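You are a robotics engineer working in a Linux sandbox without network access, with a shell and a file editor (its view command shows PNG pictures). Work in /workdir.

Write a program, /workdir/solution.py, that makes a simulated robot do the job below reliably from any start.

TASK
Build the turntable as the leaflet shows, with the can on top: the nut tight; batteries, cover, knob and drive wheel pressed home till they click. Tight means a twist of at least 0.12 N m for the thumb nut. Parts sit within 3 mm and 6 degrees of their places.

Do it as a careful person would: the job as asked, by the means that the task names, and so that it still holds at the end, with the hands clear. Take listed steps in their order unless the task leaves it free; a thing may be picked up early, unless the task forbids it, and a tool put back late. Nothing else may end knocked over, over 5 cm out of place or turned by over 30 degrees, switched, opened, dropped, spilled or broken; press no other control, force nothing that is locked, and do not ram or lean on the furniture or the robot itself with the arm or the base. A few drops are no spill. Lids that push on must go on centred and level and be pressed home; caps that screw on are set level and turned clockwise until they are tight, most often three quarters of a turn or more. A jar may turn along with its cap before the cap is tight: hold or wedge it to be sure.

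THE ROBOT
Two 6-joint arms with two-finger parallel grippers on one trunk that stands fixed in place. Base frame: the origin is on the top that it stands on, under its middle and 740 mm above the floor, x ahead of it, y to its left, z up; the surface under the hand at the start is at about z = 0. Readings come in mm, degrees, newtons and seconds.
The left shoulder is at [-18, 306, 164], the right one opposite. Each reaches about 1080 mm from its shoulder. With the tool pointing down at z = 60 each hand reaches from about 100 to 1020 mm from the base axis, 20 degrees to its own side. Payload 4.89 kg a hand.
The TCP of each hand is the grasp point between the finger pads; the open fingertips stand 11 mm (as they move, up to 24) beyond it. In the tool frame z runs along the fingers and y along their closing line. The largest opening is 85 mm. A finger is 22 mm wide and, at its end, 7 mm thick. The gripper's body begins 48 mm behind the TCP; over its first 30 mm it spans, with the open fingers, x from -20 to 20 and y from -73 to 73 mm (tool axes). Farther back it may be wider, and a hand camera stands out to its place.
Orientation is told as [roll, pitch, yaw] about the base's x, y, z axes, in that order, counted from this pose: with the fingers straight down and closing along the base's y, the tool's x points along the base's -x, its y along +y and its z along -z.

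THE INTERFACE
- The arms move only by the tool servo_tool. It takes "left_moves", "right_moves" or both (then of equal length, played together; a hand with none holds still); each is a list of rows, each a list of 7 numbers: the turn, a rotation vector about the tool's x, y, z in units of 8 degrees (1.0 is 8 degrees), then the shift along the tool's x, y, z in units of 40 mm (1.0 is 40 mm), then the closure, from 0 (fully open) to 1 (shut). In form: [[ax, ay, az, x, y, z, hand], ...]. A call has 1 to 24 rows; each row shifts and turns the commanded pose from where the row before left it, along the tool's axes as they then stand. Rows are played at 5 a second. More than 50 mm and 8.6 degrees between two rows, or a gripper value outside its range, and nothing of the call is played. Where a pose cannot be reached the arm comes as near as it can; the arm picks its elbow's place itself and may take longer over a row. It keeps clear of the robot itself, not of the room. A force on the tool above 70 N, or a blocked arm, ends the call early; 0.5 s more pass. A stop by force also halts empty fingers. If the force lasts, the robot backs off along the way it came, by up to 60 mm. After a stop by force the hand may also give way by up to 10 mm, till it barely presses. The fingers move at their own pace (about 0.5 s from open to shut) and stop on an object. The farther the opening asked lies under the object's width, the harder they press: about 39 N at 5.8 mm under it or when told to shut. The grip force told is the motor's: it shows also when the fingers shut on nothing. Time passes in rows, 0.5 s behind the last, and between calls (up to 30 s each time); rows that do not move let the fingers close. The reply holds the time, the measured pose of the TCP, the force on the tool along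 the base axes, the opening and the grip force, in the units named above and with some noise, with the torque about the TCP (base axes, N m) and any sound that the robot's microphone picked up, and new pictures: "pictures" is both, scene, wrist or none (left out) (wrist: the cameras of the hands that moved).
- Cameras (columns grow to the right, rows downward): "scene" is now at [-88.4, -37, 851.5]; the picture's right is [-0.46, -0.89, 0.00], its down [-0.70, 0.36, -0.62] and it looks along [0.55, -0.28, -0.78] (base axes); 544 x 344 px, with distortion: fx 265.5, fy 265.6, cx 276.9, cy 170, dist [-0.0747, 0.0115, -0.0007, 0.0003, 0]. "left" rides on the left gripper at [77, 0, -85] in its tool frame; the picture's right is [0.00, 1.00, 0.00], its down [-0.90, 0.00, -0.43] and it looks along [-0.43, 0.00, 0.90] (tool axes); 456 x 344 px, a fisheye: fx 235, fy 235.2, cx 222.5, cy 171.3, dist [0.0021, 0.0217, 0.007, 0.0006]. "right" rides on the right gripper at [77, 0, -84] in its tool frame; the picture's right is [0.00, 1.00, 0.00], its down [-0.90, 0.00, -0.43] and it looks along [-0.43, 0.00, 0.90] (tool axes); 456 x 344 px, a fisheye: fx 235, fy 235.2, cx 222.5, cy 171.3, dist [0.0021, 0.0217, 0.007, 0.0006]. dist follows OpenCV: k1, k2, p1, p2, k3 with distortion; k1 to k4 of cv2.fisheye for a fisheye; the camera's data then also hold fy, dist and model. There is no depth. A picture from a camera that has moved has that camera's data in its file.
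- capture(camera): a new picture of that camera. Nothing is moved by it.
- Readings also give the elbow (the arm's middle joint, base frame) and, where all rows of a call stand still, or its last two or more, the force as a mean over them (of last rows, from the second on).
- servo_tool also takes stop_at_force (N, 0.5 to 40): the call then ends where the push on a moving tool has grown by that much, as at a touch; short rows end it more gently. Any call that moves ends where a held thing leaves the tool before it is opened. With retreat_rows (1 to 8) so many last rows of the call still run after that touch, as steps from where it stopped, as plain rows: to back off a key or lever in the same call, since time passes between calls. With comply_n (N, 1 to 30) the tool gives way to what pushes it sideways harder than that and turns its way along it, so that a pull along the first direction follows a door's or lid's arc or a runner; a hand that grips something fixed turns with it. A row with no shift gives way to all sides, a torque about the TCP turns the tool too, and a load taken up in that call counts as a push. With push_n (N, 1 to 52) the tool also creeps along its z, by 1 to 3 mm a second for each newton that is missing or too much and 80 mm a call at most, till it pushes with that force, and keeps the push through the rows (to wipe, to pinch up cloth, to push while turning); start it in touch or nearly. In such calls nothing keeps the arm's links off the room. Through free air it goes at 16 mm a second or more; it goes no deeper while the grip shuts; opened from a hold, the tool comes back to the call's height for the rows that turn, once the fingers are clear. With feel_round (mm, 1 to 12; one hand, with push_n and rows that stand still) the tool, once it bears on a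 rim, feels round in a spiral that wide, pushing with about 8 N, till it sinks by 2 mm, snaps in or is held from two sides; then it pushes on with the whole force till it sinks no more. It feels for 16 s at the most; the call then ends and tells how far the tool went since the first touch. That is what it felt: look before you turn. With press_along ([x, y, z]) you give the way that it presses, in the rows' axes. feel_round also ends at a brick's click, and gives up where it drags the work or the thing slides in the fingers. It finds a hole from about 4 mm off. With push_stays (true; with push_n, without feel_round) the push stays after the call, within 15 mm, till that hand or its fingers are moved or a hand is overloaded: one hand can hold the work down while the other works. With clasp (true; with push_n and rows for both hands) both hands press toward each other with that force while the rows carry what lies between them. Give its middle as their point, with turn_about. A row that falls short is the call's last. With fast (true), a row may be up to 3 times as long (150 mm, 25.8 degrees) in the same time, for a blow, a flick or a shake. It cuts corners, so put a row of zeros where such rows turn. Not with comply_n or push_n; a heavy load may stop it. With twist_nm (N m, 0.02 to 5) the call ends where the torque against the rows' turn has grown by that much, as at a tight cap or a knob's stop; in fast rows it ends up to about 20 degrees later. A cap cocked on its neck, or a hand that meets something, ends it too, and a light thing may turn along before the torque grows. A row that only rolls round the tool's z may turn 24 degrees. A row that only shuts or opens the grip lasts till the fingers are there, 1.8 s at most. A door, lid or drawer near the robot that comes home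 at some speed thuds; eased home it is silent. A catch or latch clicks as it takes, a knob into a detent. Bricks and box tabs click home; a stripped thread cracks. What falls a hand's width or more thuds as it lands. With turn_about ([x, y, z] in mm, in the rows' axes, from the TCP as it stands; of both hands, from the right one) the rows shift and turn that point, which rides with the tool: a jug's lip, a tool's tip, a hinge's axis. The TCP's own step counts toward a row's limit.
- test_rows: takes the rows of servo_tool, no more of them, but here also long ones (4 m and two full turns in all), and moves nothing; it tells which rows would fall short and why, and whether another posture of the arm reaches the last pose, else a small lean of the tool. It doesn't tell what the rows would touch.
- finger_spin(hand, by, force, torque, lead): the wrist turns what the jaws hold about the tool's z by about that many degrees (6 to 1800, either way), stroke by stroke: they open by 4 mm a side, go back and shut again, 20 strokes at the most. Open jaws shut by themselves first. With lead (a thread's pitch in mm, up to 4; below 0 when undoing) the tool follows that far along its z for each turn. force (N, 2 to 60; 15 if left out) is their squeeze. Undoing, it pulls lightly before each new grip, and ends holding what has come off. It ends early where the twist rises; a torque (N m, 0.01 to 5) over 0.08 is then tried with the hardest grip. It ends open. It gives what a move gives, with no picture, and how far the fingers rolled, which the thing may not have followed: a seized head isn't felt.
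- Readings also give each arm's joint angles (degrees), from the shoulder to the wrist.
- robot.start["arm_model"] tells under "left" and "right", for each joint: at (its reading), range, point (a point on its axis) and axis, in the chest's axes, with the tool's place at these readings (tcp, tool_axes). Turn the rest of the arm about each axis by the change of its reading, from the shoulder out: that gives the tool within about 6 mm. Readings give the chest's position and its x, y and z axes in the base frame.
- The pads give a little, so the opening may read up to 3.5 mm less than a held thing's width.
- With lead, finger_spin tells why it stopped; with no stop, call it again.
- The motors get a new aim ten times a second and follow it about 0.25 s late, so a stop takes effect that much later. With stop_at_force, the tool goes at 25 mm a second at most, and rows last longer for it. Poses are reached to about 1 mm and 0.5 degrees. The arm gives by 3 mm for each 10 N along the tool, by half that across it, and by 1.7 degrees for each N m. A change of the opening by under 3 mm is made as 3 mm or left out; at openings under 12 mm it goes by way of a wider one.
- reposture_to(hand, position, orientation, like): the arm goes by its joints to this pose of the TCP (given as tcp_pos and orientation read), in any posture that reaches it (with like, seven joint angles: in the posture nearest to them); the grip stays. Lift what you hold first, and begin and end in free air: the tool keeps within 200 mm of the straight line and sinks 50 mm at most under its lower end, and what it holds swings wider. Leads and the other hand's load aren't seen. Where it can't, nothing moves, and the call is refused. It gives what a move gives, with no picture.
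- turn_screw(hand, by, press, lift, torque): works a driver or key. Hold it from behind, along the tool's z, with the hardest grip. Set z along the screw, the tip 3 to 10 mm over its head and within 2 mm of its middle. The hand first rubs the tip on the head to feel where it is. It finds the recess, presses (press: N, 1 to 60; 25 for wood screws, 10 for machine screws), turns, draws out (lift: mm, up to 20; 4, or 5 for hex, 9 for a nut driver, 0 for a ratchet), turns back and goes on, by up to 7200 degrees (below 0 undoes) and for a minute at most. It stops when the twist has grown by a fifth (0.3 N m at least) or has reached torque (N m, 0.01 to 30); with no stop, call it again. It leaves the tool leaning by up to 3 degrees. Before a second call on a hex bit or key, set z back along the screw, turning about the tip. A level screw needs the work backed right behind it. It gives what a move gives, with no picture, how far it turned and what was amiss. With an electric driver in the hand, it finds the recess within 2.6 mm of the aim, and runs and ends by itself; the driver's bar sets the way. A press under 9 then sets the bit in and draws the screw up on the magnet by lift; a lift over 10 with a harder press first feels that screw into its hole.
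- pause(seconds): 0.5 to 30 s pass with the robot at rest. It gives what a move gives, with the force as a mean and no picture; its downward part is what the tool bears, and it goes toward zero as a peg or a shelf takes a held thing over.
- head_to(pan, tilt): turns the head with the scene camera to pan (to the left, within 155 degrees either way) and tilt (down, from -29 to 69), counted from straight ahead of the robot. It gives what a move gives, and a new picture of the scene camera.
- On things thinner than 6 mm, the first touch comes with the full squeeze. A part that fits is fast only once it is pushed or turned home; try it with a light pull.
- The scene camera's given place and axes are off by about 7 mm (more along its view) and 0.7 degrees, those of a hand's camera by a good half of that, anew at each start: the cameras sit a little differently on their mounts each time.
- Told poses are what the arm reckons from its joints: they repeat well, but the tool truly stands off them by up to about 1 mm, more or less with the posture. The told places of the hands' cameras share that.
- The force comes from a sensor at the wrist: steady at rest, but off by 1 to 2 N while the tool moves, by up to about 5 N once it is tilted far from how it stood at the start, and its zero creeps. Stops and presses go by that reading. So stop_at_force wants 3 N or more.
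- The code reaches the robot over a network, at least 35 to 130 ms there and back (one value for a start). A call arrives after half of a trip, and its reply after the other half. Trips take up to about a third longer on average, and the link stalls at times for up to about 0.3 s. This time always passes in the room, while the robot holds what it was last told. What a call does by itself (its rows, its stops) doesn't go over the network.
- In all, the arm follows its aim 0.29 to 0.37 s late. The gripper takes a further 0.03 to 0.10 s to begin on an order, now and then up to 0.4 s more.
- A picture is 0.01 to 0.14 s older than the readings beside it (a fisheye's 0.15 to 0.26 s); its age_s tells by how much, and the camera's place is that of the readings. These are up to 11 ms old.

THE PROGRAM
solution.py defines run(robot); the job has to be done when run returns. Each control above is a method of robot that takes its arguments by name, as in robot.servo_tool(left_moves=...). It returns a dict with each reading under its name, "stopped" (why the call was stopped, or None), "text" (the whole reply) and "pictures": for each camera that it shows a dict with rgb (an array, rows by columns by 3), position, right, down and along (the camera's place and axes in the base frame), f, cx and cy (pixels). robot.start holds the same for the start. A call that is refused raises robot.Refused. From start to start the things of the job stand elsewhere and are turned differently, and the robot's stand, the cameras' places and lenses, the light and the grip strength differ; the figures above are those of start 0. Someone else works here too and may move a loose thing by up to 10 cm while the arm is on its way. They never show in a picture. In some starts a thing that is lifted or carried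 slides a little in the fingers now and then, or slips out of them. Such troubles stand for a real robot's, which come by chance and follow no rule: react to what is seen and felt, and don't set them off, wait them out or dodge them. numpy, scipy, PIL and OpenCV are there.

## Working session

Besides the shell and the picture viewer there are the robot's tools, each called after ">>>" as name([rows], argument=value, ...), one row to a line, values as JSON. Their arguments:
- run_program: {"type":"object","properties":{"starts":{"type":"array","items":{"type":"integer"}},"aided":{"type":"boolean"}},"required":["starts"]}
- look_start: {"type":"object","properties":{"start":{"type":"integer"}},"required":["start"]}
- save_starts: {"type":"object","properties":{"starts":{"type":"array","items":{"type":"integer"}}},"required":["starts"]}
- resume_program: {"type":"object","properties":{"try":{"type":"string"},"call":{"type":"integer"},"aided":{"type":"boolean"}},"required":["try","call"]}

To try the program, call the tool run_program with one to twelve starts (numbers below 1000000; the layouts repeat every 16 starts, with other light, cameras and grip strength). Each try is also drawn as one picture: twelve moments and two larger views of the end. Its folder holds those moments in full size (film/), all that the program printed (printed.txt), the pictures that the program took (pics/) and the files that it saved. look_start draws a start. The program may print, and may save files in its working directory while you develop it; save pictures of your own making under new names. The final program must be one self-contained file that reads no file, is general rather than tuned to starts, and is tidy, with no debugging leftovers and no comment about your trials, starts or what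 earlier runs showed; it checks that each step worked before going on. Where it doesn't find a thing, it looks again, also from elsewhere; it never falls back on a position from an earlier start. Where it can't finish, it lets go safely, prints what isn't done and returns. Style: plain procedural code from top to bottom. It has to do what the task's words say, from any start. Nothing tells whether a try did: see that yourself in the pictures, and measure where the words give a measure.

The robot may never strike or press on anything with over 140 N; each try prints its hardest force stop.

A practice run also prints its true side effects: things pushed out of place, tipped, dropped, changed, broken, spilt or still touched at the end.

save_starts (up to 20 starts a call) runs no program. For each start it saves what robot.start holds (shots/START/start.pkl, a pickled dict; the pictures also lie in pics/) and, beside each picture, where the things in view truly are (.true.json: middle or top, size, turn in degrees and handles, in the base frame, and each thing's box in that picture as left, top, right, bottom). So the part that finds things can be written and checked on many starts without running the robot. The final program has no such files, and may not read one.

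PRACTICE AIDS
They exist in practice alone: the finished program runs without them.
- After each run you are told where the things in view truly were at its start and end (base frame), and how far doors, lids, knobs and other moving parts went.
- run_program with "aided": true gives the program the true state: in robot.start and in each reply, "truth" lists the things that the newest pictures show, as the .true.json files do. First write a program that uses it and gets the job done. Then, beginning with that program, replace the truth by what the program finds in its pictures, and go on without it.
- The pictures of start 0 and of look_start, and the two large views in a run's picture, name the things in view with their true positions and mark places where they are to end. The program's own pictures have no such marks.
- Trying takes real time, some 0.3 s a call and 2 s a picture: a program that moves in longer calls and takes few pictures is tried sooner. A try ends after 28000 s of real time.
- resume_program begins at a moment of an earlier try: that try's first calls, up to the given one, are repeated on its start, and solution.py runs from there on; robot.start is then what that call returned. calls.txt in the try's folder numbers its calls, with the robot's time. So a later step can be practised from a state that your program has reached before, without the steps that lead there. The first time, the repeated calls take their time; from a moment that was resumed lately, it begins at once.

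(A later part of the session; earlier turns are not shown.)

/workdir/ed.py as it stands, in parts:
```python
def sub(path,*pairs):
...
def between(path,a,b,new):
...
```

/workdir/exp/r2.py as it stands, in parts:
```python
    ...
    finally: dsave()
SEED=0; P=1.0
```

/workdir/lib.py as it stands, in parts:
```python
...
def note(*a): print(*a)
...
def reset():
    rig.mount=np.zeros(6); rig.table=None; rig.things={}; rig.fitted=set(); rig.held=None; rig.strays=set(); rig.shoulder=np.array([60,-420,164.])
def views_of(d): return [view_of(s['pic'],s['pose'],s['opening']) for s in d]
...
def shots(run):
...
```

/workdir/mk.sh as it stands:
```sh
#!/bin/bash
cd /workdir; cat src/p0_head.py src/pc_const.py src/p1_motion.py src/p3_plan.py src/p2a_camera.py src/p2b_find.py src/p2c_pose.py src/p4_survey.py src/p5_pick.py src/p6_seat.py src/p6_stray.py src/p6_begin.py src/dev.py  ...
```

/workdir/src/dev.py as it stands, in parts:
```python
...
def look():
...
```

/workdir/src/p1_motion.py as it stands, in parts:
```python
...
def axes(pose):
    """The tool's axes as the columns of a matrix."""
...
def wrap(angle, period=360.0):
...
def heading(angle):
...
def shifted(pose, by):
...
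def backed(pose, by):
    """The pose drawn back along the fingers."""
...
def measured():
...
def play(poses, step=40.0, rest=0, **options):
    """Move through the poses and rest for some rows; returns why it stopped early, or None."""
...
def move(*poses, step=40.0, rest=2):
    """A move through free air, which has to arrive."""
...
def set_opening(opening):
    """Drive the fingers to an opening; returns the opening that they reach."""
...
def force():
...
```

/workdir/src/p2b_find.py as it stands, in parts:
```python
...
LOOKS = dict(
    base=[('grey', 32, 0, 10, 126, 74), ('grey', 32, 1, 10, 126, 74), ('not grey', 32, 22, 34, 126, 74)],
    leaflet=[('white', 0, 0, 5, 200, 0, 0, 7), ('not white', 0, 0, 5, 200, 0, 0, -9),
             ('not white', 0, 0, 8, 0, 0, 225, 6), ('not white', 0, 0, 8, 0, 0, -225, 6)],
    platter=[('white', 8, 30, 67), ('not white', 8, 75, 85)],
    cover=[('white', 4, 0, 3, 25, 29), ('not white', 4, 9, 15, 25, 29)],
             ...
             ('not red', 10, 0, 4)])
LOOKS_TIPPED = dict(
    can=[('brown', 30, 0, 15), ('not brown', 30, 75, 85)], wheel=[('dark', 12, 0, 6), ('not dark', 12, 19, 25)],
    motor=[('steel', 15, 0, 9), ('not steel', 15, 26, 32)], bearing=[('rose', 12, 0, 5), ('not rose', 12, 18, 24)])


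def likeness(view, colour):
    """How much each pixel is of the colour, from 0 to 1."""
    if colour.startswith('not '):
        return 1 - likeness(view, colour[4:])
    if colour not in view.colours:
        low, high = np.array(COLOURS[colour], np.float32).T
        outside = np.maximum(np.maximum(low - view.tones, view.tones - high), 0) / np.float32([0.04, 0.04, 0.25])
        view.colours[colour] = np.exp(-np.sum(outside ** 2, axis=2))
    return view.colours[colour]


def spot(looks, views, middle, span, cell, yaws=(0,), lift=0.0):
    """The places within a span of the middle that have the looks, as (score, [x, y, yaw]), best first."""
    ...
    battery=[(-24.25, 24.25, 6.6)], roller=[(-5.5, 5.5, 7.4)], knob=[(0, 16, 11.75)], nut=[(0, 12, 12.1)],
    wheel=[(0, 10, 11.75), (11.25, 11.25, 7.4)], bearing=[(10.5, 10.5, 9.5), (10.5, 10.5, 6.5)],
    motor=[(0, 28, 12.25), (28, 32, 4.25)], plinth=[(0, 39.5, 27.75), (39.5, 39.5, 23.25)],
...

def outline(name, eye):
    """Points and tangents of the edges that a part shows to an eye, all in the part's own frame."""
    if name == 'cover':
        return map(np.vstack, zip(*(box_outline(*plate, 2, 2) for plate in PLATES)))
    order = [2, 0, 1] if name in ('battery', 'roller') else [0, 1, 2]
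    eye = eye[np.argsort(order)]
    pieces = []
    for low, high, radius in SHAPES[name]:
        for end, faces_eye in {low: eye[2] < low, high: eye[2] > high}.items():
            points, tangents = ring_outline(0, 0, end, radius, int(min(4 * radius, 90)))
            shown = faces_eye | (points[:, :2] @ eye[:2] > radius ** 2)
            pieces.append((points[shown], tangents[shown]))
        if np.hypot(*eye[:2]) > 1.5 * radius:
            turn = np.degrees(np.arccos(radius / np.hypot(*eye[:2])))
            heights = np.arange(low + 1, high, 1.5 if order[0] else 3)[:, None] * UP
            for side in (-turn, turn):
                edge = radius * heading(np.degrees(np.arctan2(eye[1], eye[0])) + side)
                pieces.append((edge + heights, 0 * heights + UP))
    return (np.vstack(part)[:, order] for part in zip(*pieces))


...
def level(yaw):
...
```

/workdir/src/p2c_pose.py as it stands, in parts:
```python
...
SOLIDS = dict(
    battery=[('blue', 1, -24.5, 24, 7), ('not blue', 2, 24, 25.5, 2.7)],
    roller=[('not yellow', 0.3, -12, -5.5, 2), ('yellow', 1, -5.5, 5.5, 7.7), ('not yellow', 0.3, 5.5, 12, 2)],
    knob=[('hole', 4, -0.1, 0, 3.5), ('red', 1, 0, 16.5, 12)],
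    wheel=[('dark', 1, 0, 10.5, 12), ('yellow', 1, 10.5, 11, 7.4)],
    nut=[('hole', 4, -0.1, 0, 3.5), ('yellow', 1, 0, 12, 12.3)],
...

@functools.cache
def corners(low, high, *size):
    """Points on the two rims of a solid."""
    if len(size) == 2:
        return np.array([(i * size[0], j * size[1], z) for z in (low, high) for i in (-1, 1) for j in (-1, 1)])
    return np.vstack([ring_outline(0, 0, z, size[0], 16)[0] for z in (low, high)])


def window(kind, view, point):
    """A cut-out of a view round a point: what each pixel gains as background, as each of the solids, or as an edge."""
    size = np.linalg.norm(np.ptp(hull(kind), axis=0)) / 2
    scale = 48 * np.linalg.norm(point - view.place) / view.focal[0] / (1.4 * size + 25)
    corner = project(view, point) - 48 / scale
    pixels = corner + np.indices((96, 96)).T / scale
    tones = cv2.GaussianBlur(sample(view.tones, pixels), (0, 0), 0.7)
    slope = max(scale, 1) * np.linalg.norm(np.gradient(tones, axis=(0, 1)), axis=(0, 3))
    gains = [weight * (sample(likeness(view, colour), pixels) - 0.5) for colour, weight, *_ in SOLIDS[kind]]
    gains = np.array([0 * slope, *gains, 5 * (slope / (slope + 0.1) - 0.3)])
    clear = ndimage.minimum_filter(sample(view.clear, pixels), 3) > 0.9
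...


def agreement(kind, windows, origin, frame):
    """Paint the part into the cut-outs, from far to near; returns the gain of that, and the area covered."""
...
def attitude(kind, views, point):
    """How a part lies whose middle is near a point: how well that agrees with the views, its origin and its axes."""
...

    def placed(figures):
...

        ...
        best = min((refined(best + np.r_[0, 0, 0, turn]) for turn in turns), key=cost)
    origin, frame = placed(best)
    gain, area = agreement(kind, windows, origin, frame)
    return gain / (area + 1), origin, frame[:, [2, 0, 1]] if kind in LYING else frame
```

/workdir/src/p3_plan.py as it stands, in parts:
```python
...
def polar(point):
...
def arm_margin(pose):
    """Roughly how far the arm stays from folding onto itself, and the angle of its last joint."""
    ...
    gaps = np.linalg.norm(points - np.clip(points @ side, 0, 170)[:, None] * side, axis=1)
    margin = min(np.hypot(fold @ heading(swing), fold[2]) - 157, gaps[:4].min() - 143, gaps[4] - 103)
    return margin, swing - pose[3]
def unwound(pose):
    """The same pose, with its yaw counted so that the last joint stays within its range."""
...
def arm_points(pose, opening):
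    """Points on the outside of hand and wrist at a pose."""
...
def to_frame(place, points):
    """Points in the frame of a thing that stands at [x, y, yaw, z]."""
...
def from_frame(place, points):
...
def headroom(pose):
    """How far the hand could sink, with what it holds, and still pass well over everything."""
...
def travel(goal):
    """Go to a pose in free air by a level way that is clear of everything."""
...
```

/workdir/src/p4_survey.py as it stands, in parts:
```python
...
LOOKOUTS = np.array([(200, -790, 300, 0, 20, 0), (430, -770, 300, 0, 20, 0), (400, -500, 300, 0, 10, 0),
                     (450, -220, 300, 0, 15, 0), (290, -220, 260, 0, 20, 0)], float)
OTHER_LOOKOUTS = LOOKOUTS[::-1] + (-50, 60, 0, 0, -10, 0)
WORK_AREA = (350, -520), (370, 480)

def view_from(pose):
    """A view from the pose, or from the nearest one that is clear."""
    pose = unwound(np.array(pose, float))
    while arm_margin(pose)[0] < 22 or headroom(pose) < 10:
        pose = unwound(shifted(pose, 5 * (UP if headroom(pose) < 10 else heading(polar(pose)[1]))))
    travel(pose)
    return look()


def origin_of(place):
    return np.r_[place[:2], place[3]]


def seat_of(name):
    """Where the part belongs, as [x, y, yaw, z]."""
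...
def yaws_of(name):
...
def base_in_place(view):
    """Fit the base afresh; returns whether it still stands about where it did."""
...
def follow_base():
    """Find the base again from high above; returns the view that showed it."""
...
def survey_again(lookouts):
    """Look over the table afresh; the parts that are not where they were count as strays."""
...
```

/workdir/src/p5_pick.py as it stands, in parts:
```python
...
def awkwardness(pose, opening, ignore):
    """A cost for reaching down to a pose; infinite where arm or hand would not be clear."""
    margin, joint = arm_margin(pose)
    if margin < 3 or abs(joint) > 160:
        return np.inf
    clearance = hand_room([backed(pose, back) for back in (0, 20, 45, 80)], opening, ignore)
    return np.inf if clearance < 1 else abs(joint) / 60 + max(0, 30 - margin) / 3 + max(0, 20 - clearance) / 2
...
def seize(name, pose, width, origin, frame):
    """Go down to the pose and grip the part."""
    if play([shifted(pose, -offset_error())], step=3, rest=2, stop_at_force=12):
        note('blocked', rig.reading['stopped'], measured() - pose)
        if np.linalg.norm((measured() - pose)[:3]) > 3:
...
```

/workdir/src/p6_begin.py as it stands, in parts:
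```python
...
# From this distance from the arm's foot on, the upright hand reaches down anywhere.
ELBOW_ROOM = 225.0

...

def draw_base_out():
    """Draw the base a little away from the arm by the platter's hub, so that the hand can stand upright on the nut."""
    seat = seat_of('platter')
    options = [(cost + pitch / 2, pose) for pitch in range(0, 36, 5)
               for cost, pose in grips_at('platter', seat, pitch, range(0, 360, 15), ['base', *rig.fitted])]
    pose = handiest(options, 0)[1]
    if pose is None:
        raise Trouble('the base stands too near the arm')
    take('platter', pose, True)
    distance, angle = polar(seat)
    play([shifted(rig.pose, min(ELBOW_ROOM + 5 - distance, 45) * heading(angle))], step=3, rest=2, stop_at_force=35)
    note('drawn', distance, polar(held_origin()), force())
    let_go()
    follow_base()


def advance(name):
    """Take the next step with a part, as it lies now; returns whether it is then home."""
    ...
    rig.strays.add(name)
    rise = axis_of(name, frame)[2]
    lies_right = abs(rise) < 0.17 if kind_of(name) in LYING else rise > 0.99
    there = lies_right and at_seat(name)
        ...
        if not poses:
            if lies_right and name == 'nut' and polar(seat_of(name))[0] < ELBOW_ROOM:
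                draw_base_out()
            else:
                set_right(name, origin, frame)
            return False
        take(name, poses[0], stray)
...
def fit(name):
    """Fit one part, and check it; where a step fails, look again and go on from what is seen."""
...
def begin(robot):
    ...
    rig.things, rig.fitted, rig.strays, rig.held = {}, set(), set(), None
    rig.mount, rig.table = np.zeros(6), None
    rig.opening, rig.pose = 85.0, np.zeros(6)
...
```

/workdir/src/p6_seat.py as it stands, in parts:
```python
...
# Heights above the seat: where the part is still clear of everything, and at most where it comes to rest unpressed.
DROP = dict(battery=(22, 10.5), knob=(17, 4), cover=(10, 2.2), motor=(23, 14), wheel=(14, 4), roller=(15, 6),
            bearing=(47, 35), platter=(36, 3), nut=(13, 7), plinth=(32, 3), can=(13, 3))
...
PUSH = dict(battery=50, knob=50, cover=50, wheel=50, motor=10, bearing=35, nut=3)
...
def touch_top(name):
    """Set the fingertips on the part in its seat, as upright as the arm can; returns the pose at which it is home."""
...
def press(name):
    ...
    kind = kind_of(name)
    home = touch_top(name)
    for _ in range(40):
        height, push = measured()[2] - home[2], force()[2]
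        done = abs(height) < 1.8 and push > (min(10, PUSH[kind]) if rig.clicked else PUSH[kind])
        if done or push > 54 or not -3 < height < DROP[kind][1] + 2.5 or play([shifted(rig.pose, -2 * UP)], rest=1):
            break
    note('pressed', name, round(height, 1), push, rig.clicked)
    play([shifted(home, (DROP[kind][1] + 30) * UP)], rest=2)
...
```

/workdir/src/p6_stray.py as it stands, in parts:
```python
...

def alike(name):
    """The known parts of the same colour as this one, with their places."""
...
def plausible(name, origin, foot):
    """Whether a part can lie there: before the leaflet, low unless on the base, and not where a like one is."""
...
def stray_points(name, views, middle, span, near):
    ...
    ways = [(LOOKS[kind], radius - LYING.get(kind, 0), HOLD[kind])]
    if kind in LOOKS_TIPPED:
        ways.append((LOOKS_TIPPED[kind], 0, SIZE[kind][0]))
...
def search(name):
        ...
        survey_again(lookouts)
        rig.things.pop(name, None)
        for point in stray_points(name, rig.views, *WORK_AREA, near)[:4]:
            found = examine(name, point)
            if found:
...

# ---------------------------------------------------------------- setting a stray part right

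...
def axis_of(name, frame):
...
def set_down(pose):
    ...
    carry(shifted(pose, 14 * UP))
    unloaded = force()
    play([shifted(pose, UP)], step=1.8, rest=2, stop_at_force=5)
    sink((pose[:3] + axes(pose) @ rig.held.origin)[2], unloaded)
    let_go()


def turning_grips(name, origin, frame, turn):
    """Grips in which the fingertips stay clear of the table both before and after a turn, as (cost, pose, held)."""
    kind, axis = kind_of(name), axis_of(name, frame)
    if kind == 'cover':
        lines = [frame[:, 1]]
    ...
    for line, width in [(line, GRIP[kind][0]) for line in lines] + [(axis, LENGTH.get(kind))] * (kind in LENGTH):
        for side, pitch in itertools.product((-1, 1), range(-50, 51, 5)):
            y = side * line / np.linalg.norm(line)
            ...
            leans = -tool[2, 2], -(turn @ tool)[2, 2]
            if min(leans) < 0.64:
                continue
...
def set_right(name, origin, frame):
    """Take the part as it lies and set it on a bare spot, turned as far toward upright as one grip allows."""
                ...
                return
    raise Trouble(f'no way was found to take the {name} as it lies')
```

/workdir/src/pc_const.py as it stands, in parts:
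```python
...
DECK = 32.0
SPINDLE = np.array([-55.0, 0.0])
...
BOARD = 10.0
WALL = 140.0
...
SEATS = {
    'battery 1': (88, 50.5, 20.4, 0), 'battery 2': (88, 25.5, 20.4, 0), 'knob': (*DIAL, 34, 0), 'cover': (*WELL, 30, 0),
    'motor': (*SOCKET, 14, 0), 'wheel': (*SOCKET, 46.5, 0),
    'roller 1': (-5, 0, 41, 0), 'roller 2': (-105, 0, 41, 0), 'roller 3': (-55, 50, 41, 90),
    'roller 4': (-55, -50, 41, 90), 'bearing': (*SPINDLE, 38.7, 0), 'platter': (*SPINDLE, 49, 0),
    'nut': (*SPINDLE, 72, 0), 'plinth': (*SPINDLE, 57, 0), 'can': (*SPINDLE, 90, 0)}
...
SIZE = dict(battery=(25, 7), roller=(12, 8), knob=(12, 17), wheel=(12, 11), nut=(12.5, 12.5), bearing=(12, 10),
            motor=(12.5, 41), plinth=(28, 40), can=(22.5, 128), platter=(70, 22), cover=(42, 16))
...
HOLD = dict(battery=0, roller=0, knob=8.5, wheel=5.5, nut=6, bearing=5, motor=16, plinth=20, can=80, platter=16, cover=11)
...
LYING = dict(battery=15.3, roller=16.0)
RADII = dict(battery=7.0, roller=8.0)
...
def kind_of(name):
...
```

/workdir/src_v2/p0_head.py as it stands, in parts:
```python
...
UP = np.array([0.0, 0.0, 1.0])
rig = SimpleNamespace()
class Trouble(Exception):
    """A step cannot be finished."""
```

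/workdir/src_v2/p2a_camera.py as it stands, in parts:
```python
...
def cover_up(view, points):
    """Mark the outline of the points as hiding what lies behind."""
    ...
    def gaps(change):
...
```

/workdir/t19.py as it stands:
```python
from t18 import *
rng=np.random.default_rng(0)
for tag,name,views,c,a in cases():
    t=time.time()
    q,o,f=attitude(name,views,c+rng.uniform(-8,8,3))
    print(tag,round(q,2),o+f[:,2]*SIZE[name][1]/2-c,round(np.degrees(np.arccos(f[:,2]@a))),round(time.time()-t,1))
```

View /workdir/v/a.png

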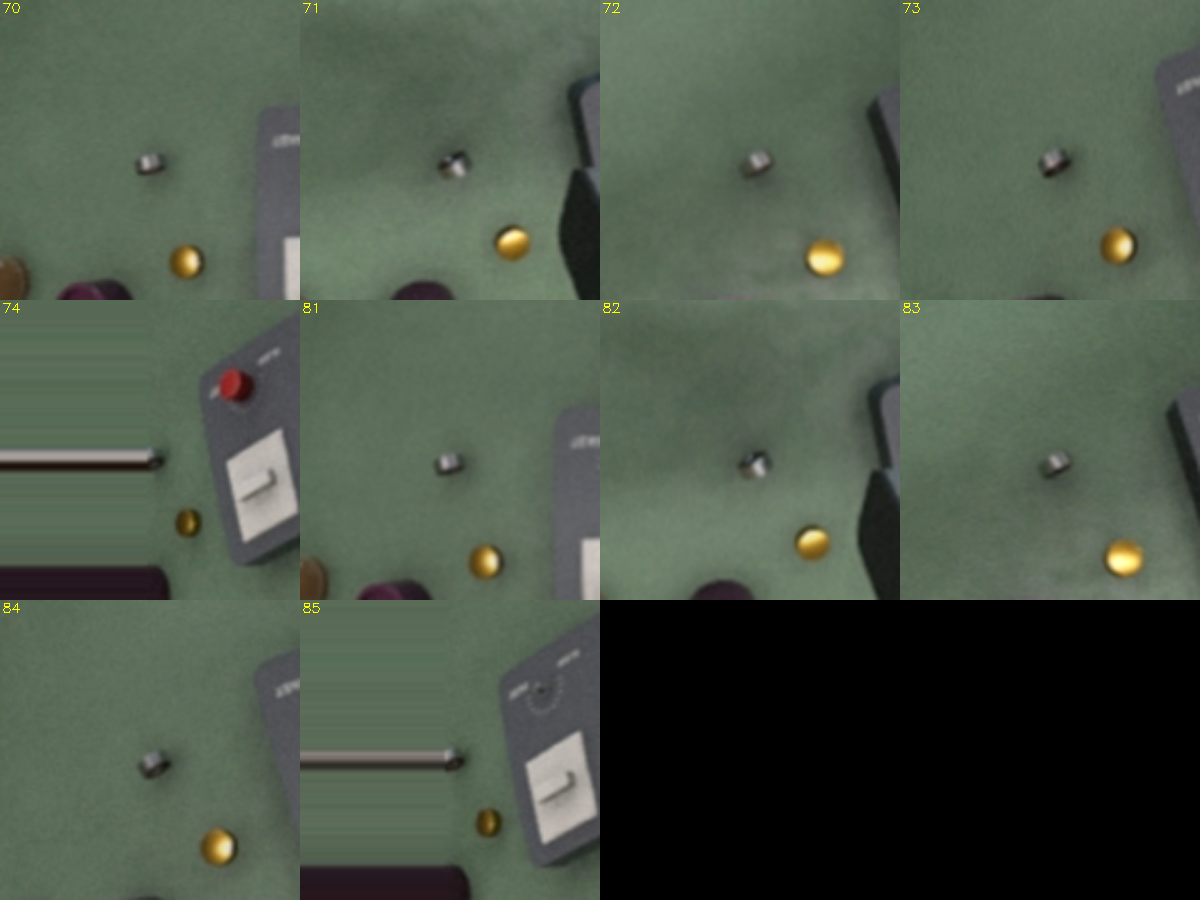

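```bash
cd /workdir; python - <<'E'
from ed import *
between('src/p6_stray.py','def alike','# ---------------------------------------------------------------- setting a stray','''def plausible(kind, middle, foot):
    """Whether a part can lie there: before the leaflet, low unless on the base, and not where one of like size is."""
    for other, place in rig.things.items():
        u, v, z = to_frame(place, middle)
        if other == 'base':
            fine = -4 < foot < (95 if abs(u) < 150 and abs(v) < 98 else BOARD + 6)
        elif other == 'leaflet':
            fine = v < (0 if abs(u) < 215 else WALL - 30)
        else:
            other = kind_of(other)
            fine = (np.hypot(u, v) > RADII.get(other, SIZE[other][0]) + 2 or abs(z - place[3] - HOLD[other]) > 17
                    or not 0.55 < SIZE[other][0] / SIZE[kind][0] < 1.8)
        if not fine:
            return False
    return polar(middle)[0] > 75 and polar(middle)[1] < 90


def stray_points(name, views, middle, span, near):
    """Where the middle of the part may be, at any height and however it lies; the likeliest and nearest first."""
    kind, found, points = kind_of(name), [], []
    radius = RADII.get(kind, 0)
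    ways = [(LOOKS[kind], radius - LYING.get(kind, 0), radius + HOLD[kind])]
    ways += [(looks, 0, SIZE[kind][0]) for looks in LOOKS_TIPPED.get(kind, [])]
    for floor, (looks, lift, rise) in itertools.product((0, BOARD, 20, DECK, 44, 57, SEATS[name][2] - radius), ways):
        for score, place in spot(looks, views, middle, span, 2 + 2 * (max(SIZE[kind]) > 41), yaws_of(name), floor + lift)[:30]:
            point = np.r_[place[:2], floor + rise]
            if score > 0.12 and plausible(kind, point, floor):
                found.append((score / (100 + np.hypot(*(point[:2] - near[:2]))), point))
    for _, point in sorted(found, key=lambda peak: -peak[0]):
        if all(np.hypot(*(point - other)[:2]) > 25 for other in points):
            points.append(point)
    return points


def examine(name, point):
    """Look at a point from four sides; returns how well the part shows there, its origin and its axes."""
    kind = kind_of(name)
    height = point[2] + max(2 * SIZE[kind][0], SIZE[kind][1]) + 25
    yaws = polar(point)[1] + np.array([-160, -70, 20, 110])
    views = [view_from(np.r_[(point - 25 * heading(yaw))[:2], height, yaw, 0, 0]) for yaw in yaws]
    for view, (other, place) in itertools.product(views, rig.things.items()):
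        if kind_of(other) == kind:
            cover_up(view, origin_of(place) + hull(kind) @ level(place[2]).T)
    fits = []
    for middle in stray_points(name, views, point, 40, point)[:2] or [point]:
        score, origin, frame = attitude(kind, views, middle)
        foot = (origin + hull(kind) @ frame.T)[:, 2].min()
        note('examine', name, middle, round(float(score), 2), origin, (100 * axis_of(name, frame)).round())
        fits.append((score * plausible(kind, origin + HOLD[kind] * frame[:, 2], foot), origin, frame))
    return max(fits, key=lambda fit: fit[0])


def search(name):
    """Find a part that is not where it was last seen, and enter its place; returns its origin and axes."""
    kind, near = kind_of(name), rig.things.get(name, rig.pose)
    set_opening(85)
    for lookouts in (LOOKOUTS, OTHER_LOOKOUTS):
        survey_again(lookouts)
        rig.things.pop(name, None)
        fits = [(0, None, None)]
        for point in stray_points(name, rig.views, *WORK_AREA, near)[:4]:
            if fits[-1][0] < (0.3 if kind == 'motor' else 0.5):
                fits.append(examine(name, point))
        score, origin, frame = max(fits, key=lambda fit: fit[0])
        if score > (0.2 if kind in ('motor', 'bearing') else 0.4):
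            yaw = np.degrees(np.arctan2(frame[1, 0], frame[0, 0]))
            rests = np.r_[np.array([0, BOARD, DECK, SEATS['plinth'][2]]) + RADII.get(kind, 0), LYING.get(kind, 0)]
            rest = rests[np.argmin(abs(rests - origin[2]))]
            rig.things[name] = np.r_[origin[:2], yaw if kind == 'battery' else wrap(yaw + 90, 180) - 90,
                                     rest if abs(origin[2] - rest) < 2 else origin[2]]
            return origin, frame
    rig.things[name] = np.r_[near[:2], 0, 0]
    raise Trouble(f'the {name} was not found')


''')
sub('src/p2c_pose.py',("""    origin, frame = placed(best)
    gain, area = agreement(kind, windows, origin, frame)
    return gain / (area + 1), origin, frame""","""    if kind == 'bearing':
        best[4] = wrap(best[4], 180)
    origin, frame = placed(best)
    gain, area = agreement(kind, windows, origin, frame)
    return gain / (area + 1), origin - BLUR * UP, frame"""),
("@functools.cache\n","""# Blurred edges make a part seem this much nearer to the camera.
BLUR = 0.8


@functools.cache
"""))
s=open('src/p2c_pose.py').read().replace("6)])\n\n\n# Blurred","6)])\n\n# Blurred"); open('src/p2c_pose.py','w').write(s)
between('src/p2b_find.py','LOOKS_TIPPED','def likeness','''LOOKS_TIPPED = dict(
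    can=[[('brown', 30, 0, 15), ('not brown', 30, 75, 85)]],
    wheel=[[('dark', 12, 0, 6), ('not dark', 12, 19, 25)]],
    motor=[[('steel', 15, 0, 9), ('not steel', 15, 26, 32)], [('bronze', 12, 0, 3), ('not bronze', 12, 8, 14)]],
    bearing=[[('not table', 16, 0, 5), ('table', 16, 18, 24)], [('rose', 12, 0, 5), ('not rose', 12, 18, 24)]])


''')
sub('src/p2b_find.py',("bearing=[(10.5, 10.5, 9.5), (10.5, 10.5, 6.5)]","bearing=[(10.5, 10.5, 9.5), (10.5, 10.5, 6.5)]"))
between('src/p2b_find.py','@functools.cache\ndef hull','def outline(','')
sub('src/p2c_pose.py',("def window(",'''@functools.cache
def hull(kind):
    """Points on the rims of a part, in its own frame."""
    points = np.vstack([corners(*solid[2:]) for solid in SOLIDS[kind]])
    return points[:, [2, 0, 1]] if kind in LYING else points


def window('''))
sub('src/p3_plan.py',("margin = min(np.hypot(fold @ heading(swing), fold[2]) - 157, gaps[:4].min() - 143, gaps[4] - 103)",
"margin = min(np.hypot(fold @ heading(swing), fold[2]) - 157, np.hypot(*wrist[:2]) - 196, gaps[:4].min() - 143, gaps[4] - 103)"))
between('src/p4_survey.py','def view_from','def origin_of','''def view_from(pose):
    """A view from the pose, or from the nearest one that is clear of the wall, the things and the arm itself."""
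    pose = np.array(pose, float)
    while 'leaflet' in rig.things and to_frame(rig.things['leaflet'], arm_points(pose, 85))[:, 1].max() > WALL - 13:
        pose = shifted(pose, -5 * heading(rig.things['leaflet'][2] + 90))
    while arm_margin(pose)[0] < 22 or headroom(pose) < 10:
        pose = shifted(pose, 5 * (UP if headroom(pose) < 10 else heading(polar(pose)[1])))
    travel(unwound(pose))
    return look()


''')
sub('src/p5_pick.py',("""    if margin < 3 or abs(joint) > 160:
        return np.inf
""","""    missed = any(np.linalg.norm((pose - miss)[:3]) < 20 and abs(wrap(pose[3] - miss[3], 180)) < 25 for miss in rig.misses)
    if margin < 3 or abs(joint) > 160 or missed:
        return np.inf
"""),('infinite where arm or hand would not be clear.','infinite where arm or hand would not be clear, or a like grip has failed.'),
('''grip the part."""
    if play(''','''grip the part."""
    rig.misses.append(pose)
    if play('''),("    rig.things.pop(name, None)\n","    rig.things.pop(name, None)\n    rig.misses.clear()\n"))
sub('src/p6_stray.py',("range(-50, 51, 5)","range(-60, 61, 5)"),("if min(leans) < 0.64:","if min(leans) < 0.49:"),
("    raise Trouble(f'no way was found to take the {name} as it lies')","    rig.misses.clear()\n    raise Trouble(f'no way was found to take the {name} as it lies')"))
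sub('src/p6_seat.py',("roller=(15, 6)","roller=(15, 8)"),
("""    home = touch_top(name)
    for _ in range(40):
        height, push = measured()[2] - home[2], force()[2]
        done = abs(height) < 1.8 and push > (min(10, PUSH[kind]) if rig.clicked else PUSH[kind])
        if done or push > 54 or not -3 < height < DROP[kind][1] + 2.5 or play([shifted(rig.pose, -2 * UP)], rest=1):
            break
""","""    unloaded = force()
    home = touch_top(name)
    for _ in range(40):
        height, push = measured()[2] - home[2], force() - unloaded
        done = abs(height) < 1.8 and push[2] > (min(10, PUSH[kind]) if rig.clicked else PUSH[kind])
        if done or push[2] > 54 or not -3 < height < DROP[kind][1] + 2.5:
            break
        if play([shifted(rig.pose, push * [0.05, 0.05, 0] - 2 * UP)], rest=1):
            break
"""))
between('src/p6_begin.py','def draw_base_out','def advance','''def draw_base_out():
    """Draw the base a little away from the arm by its spindle, so that the hand can stand upright over that."""
    spindle = from_frame(rig.things['base'], [*SPINDLE, 66])
    distance, angle = polar(spindle)
    pose = unwound(backed(np.r_[spindle, angle, 25, 0], 22))
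    rig.opening = 52
    travel(backed(pose, 70))
    if base_in_place(look()) and not play([pose], step=5, rest=1, stop_at_force=12):
        set_opening(0)
        play([shifted(rig.pose, (ELBOW_ROOM + 15 - distance) * heading(angle))], step=3, rest=2, stop_at_force=30)
        note('drawn', distance, force())
        set_opening(52)
    move(backed(rig.pose, 60), step=15)
    follow_base()


''')
sub('src/p6_begin.py',("""            if lies_right and name == 'nut' and polar(seat_of(name))[0] < ELBOW_ROOM:
                draw_base_out()
            else:
                set_right(name, origin, frame)
""","""            set_right(name, origin, frame)
"""),("""    rise = axis_of(name, frame)[2]
""","""    spindle = seat_of('nut')
    if 'nut' not in rig.fitted and polar(spindle)[0] < ELBOW_ROOM and np.hypot(*(origin[:2] - spindle[:2])) > 90:
        draw_base_out()
    rise = axis_of(name, frame)[2]
"""),("ELBOW_ROOM = 225.0","ELBOW_ROOM = 224.0"),("rig.mount, rig.table = np.zeros(6), None","rig.mount, rig.table, rig.misses = np.zeros(6), None, []"))
sub('lib.py',("rig.strays=set();","rig.strays=set(); rig.misses=[];"))
E
cat > t22.py <<'E'
from lib import *
import sys
# candidates offline: run, index of first lookout view, name, near x y
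run,i,name=sys.argv[1],int(sys.argv[2]),sys.argv[3]
reset(); d=shots(run); V=views_of(d[:1]+d[i:i+6])[1:]
rig.mount=d[i]['mount']; rig.things=dict(d[i+6]['things']); rig.fitted=set(d[i+6]['fitted']); rig.things.pop(name,None)
print(np.array(stray_points(name,V,*WORK_AREA,np.array(sys.argv[4:6],float))[:6]).round().tolist())
E
python t22.py 024_start12 70 bearing 250 -730;python t22.py 024_start12 70 bearing 250 -600; python t22.py 023_start15 37 "battery 2" 271 -402; python t22.py 023_start1 65 cover 328 -640; python t19.py | cut -c1-60; sed -i 's/^SEED=0; P=1.0/SEED=0; P=0.7/' exp/r2.py; ./mk.sh exp/r2.py
```

```text
[[266.0, -724.0, 12.0], [212.0, -634.0, 22.0], [236.0, -586.0, 22.0], [364.0, -728.0, 12.0], [366.0, -754.0, 22.0], [394.0, -714.0, 12.0]]
[[236.0, -586.0, 22.0], [266.0, -724.0, 12.0], [212.0, -634.0, 22.0], [368.0, -590.0, 22.0], [364.0, -728.0, 12.0], [394.0, -714.0, 12.0]]
[[142.0, -444.0, 7.0], [336.0, -634.0, 39.0], [96.0, -116.0, 7.0]]
[[326.0, -648.0, 21.0], [330.0, -516.0, 31.0], [354.0, -376.0, 43.0], [358.0, -448.0, 43.0], [254.0, -384.0, 43.0]]
knob 0 0.67 [-0.05 -0.12 -1.08] 2 1.3
knob 90 0.75 [ 0.11 -0.32 -0.02] 3 1.6
knob 180 0.82 [-0.03 -0.21 -0.58] 1 1.2
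motor 0 0.34 [ 0.59 -0.4  -0.28] 1 2.1
motor 90 0.43 [ 0.93 -0.25  1.64] 6 2.1
can 0 0.56 [-1.27 -0.34  0.14] 0 1.8
can 90 0.63 [-0.3   0.   -0.67] 0 2.2
nut 0 0.73 [0.4  0.64 0.86] 1 1.3
nut 90 0.8 [0.06 0.62 1.08] 1 1.6
nut 180 0.82 [-0.63  0.34  0.4 ] 1 1.3
wheel 0 0.75 [ 0.    0.46 -0.24] 1 1.4
wheel 90 0.7 [-0.3   0.35 -0.15] 6 1.6
wheel 180 0.65 [-0.06  0.27 -0.63] 3 1.3
plinth 0 0.64 [-0.83  0.73  0.55] 1 1.5
plinth 90 0.72 [-0.89  0.15  0.44] 1 2.1
```

```bash
cd /workdir && cat mk.sh && wc -l src/*.py && cat exp/r2.py exp/r1.py && cat src/dev.py
```

```text
#!/bin/bash
cd /workdir; cat src/p0_head.py src/pc_const.py src/p1_motion.py src/p3_plan.py src/p2a_camera.py src/p2b_find.py src/p2c_pose.py src/p4_survey.py src/p5_pick.py src/p6_seat.py src/p6_stray.py src/p6_begin.py src/dev.py $1 > solution.py; python -m py_compile solution.py
   28 src/dev.py
   23 src/p0_head.py
  134 src/p1_motion.py
  145 src/p2a_camera.py
  140 src/p2b_find.py
   95 src/p2c_pose.py
  174 src/p3_plan.py
  177 src/p4_survey.py
  119 src/p5_pick.py
  101 src/p6_begin.py
  137 src/p6_seat.py
  196 src/p6_stray.py
   50 src/pc_const.py
 1519 total
# full build with forced drops (practice only)
import random
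_carry=carry
DROPS=dict(left=0,count={})
def carry(goal):
    name=rig.held.name
    if DROPS['left']>0 and np.hypot(*(goal-rig.pose)[:2])>60 and np.hypot(*(goal[:2]-seat_of(name)[:2]))<40:
        DROPS['left']-=1
        _,way=min((low_way(goal,b) for b in range(-200,151,50)),key=lambda o:o[0])
        steps=in_steps(list(way),6)
        def out(p):
            u,v,_=to_frame(rig.things['base'],p[:3]+axes(p)@rig.held.origin); return max(abs(u)-140,abs(v)-88)
        edge=next((i for i,p in enumerate(steps) if out(p)<0),0)
        mode=RNG.choice(MODES)
        k={'edge':edge+RNG.randint(-2,0),'deck':RNG.randint(edge,len(steps)-1),'any':RNG.randint(0,len(steps)-1)}[mode]
        k=max(1,min(k,len(steps)-1))
        move(*steps[:k],step=16,rest=0)
        note('FORCED DROP',name,mode,held_origin(),round(out(rig.pose)))
        w=rig.held.width; rig.held=None; set_opening(w+20)
        raise Trouble(f'the {name} was dropped on purpose')
    _carry(goal)
def run(robot):
    global RNG,MODES
    RNG=random.Random(int(robot.start['pictures']['right']['rgb'].sum())+SEED); MODES=['edge','deck']
    begin(robot)
    try:
        survey()
        for name in SEATS:
            DEV.tag=name
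            DROPS['left']=int(RNG.random()<P and name not in ('roller 2','roller 3'))
            fit(name)
        move(shifted(rig.pose,60*UP))
        print('done')
    except (Trouble,SystemError) as e: print('FAILED',e,rig.pose); note('FAILED',e)
    finally: dsave()
SEED=0; P=0.7
def run(robot):
    begin(robot)
    try:
        survey()
        for name in SEATS:
            DEV.tag=name
            fit(name)
        move(shifted(rig.pose,60*UP))
        print('done')
    except (Trouble,SystemError) as e: print('FAILED',e,rig.pose); note('FAILED',e)
    finally: dsave()

# ---- dev
import pickle
np.set_printoptions(precision=1,suppress=True,linewidth=200)
DEV=SimpleNamespace(shots=[],log=open('log.txt','w'),truth=None,tag='')
def note(*a):
    print('[%d]'%len(DEV.shots),*a,file=DEV.log,flush=True)
def look():
    r=rig.robot.capture(camera='right'); DEV.truth=r.get('truth')
    held=getattr(rig,'held',None)
    DEV.shots.append(dict(tag=DEV.tag,pic=r['pictures']['right'],pose=measured(),opening=rig.reading['right_opening'],truth=r.get('truth'),mount=rig.mount.copy(),things={k:v.copy() for k,v in rig.things.items()},held=held and dict(vars(held)),fitted=list(rig.fitted)))
    return view_of(r['pictures']['right'],measured(),rig.reading['right_opening'])
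def dsave():
    for s in DEV.shots: s['pic']=dict(s['pic'],rgb=cv2.imencode('.jpg',s['pic']['rgb'][:,:,::-1],[cv2.IMWRITE_JPEG_QUALITY,97,cv2.IMWRITE_JPEG_SAMPLING_FACTOR,0x111111])[1])
    pickle.dump(DEV.shots,open('shots.pkl','wb'))
_take_reading=take_reading
def take_reading(reading):
    _take_reading(reading)
    extra={k:v for k,v in reading.items() if 'sound' in k or 'hear' in k or 'micro' in k}
    if extra and any(extra.values()): note('SOUND',extra)
    if reading['stopped'] and 'as was asked' not in reading['stopped']: note('STOPPED',reading['stopped'])
_search=search
def search(name):
    try: return _search(name)
    except Trouble as e:
        DEV.lost=getattr(DEV,'lost',0)+1
        if DEV.lost>=2: raise SystemError(str(e))
        raise
```

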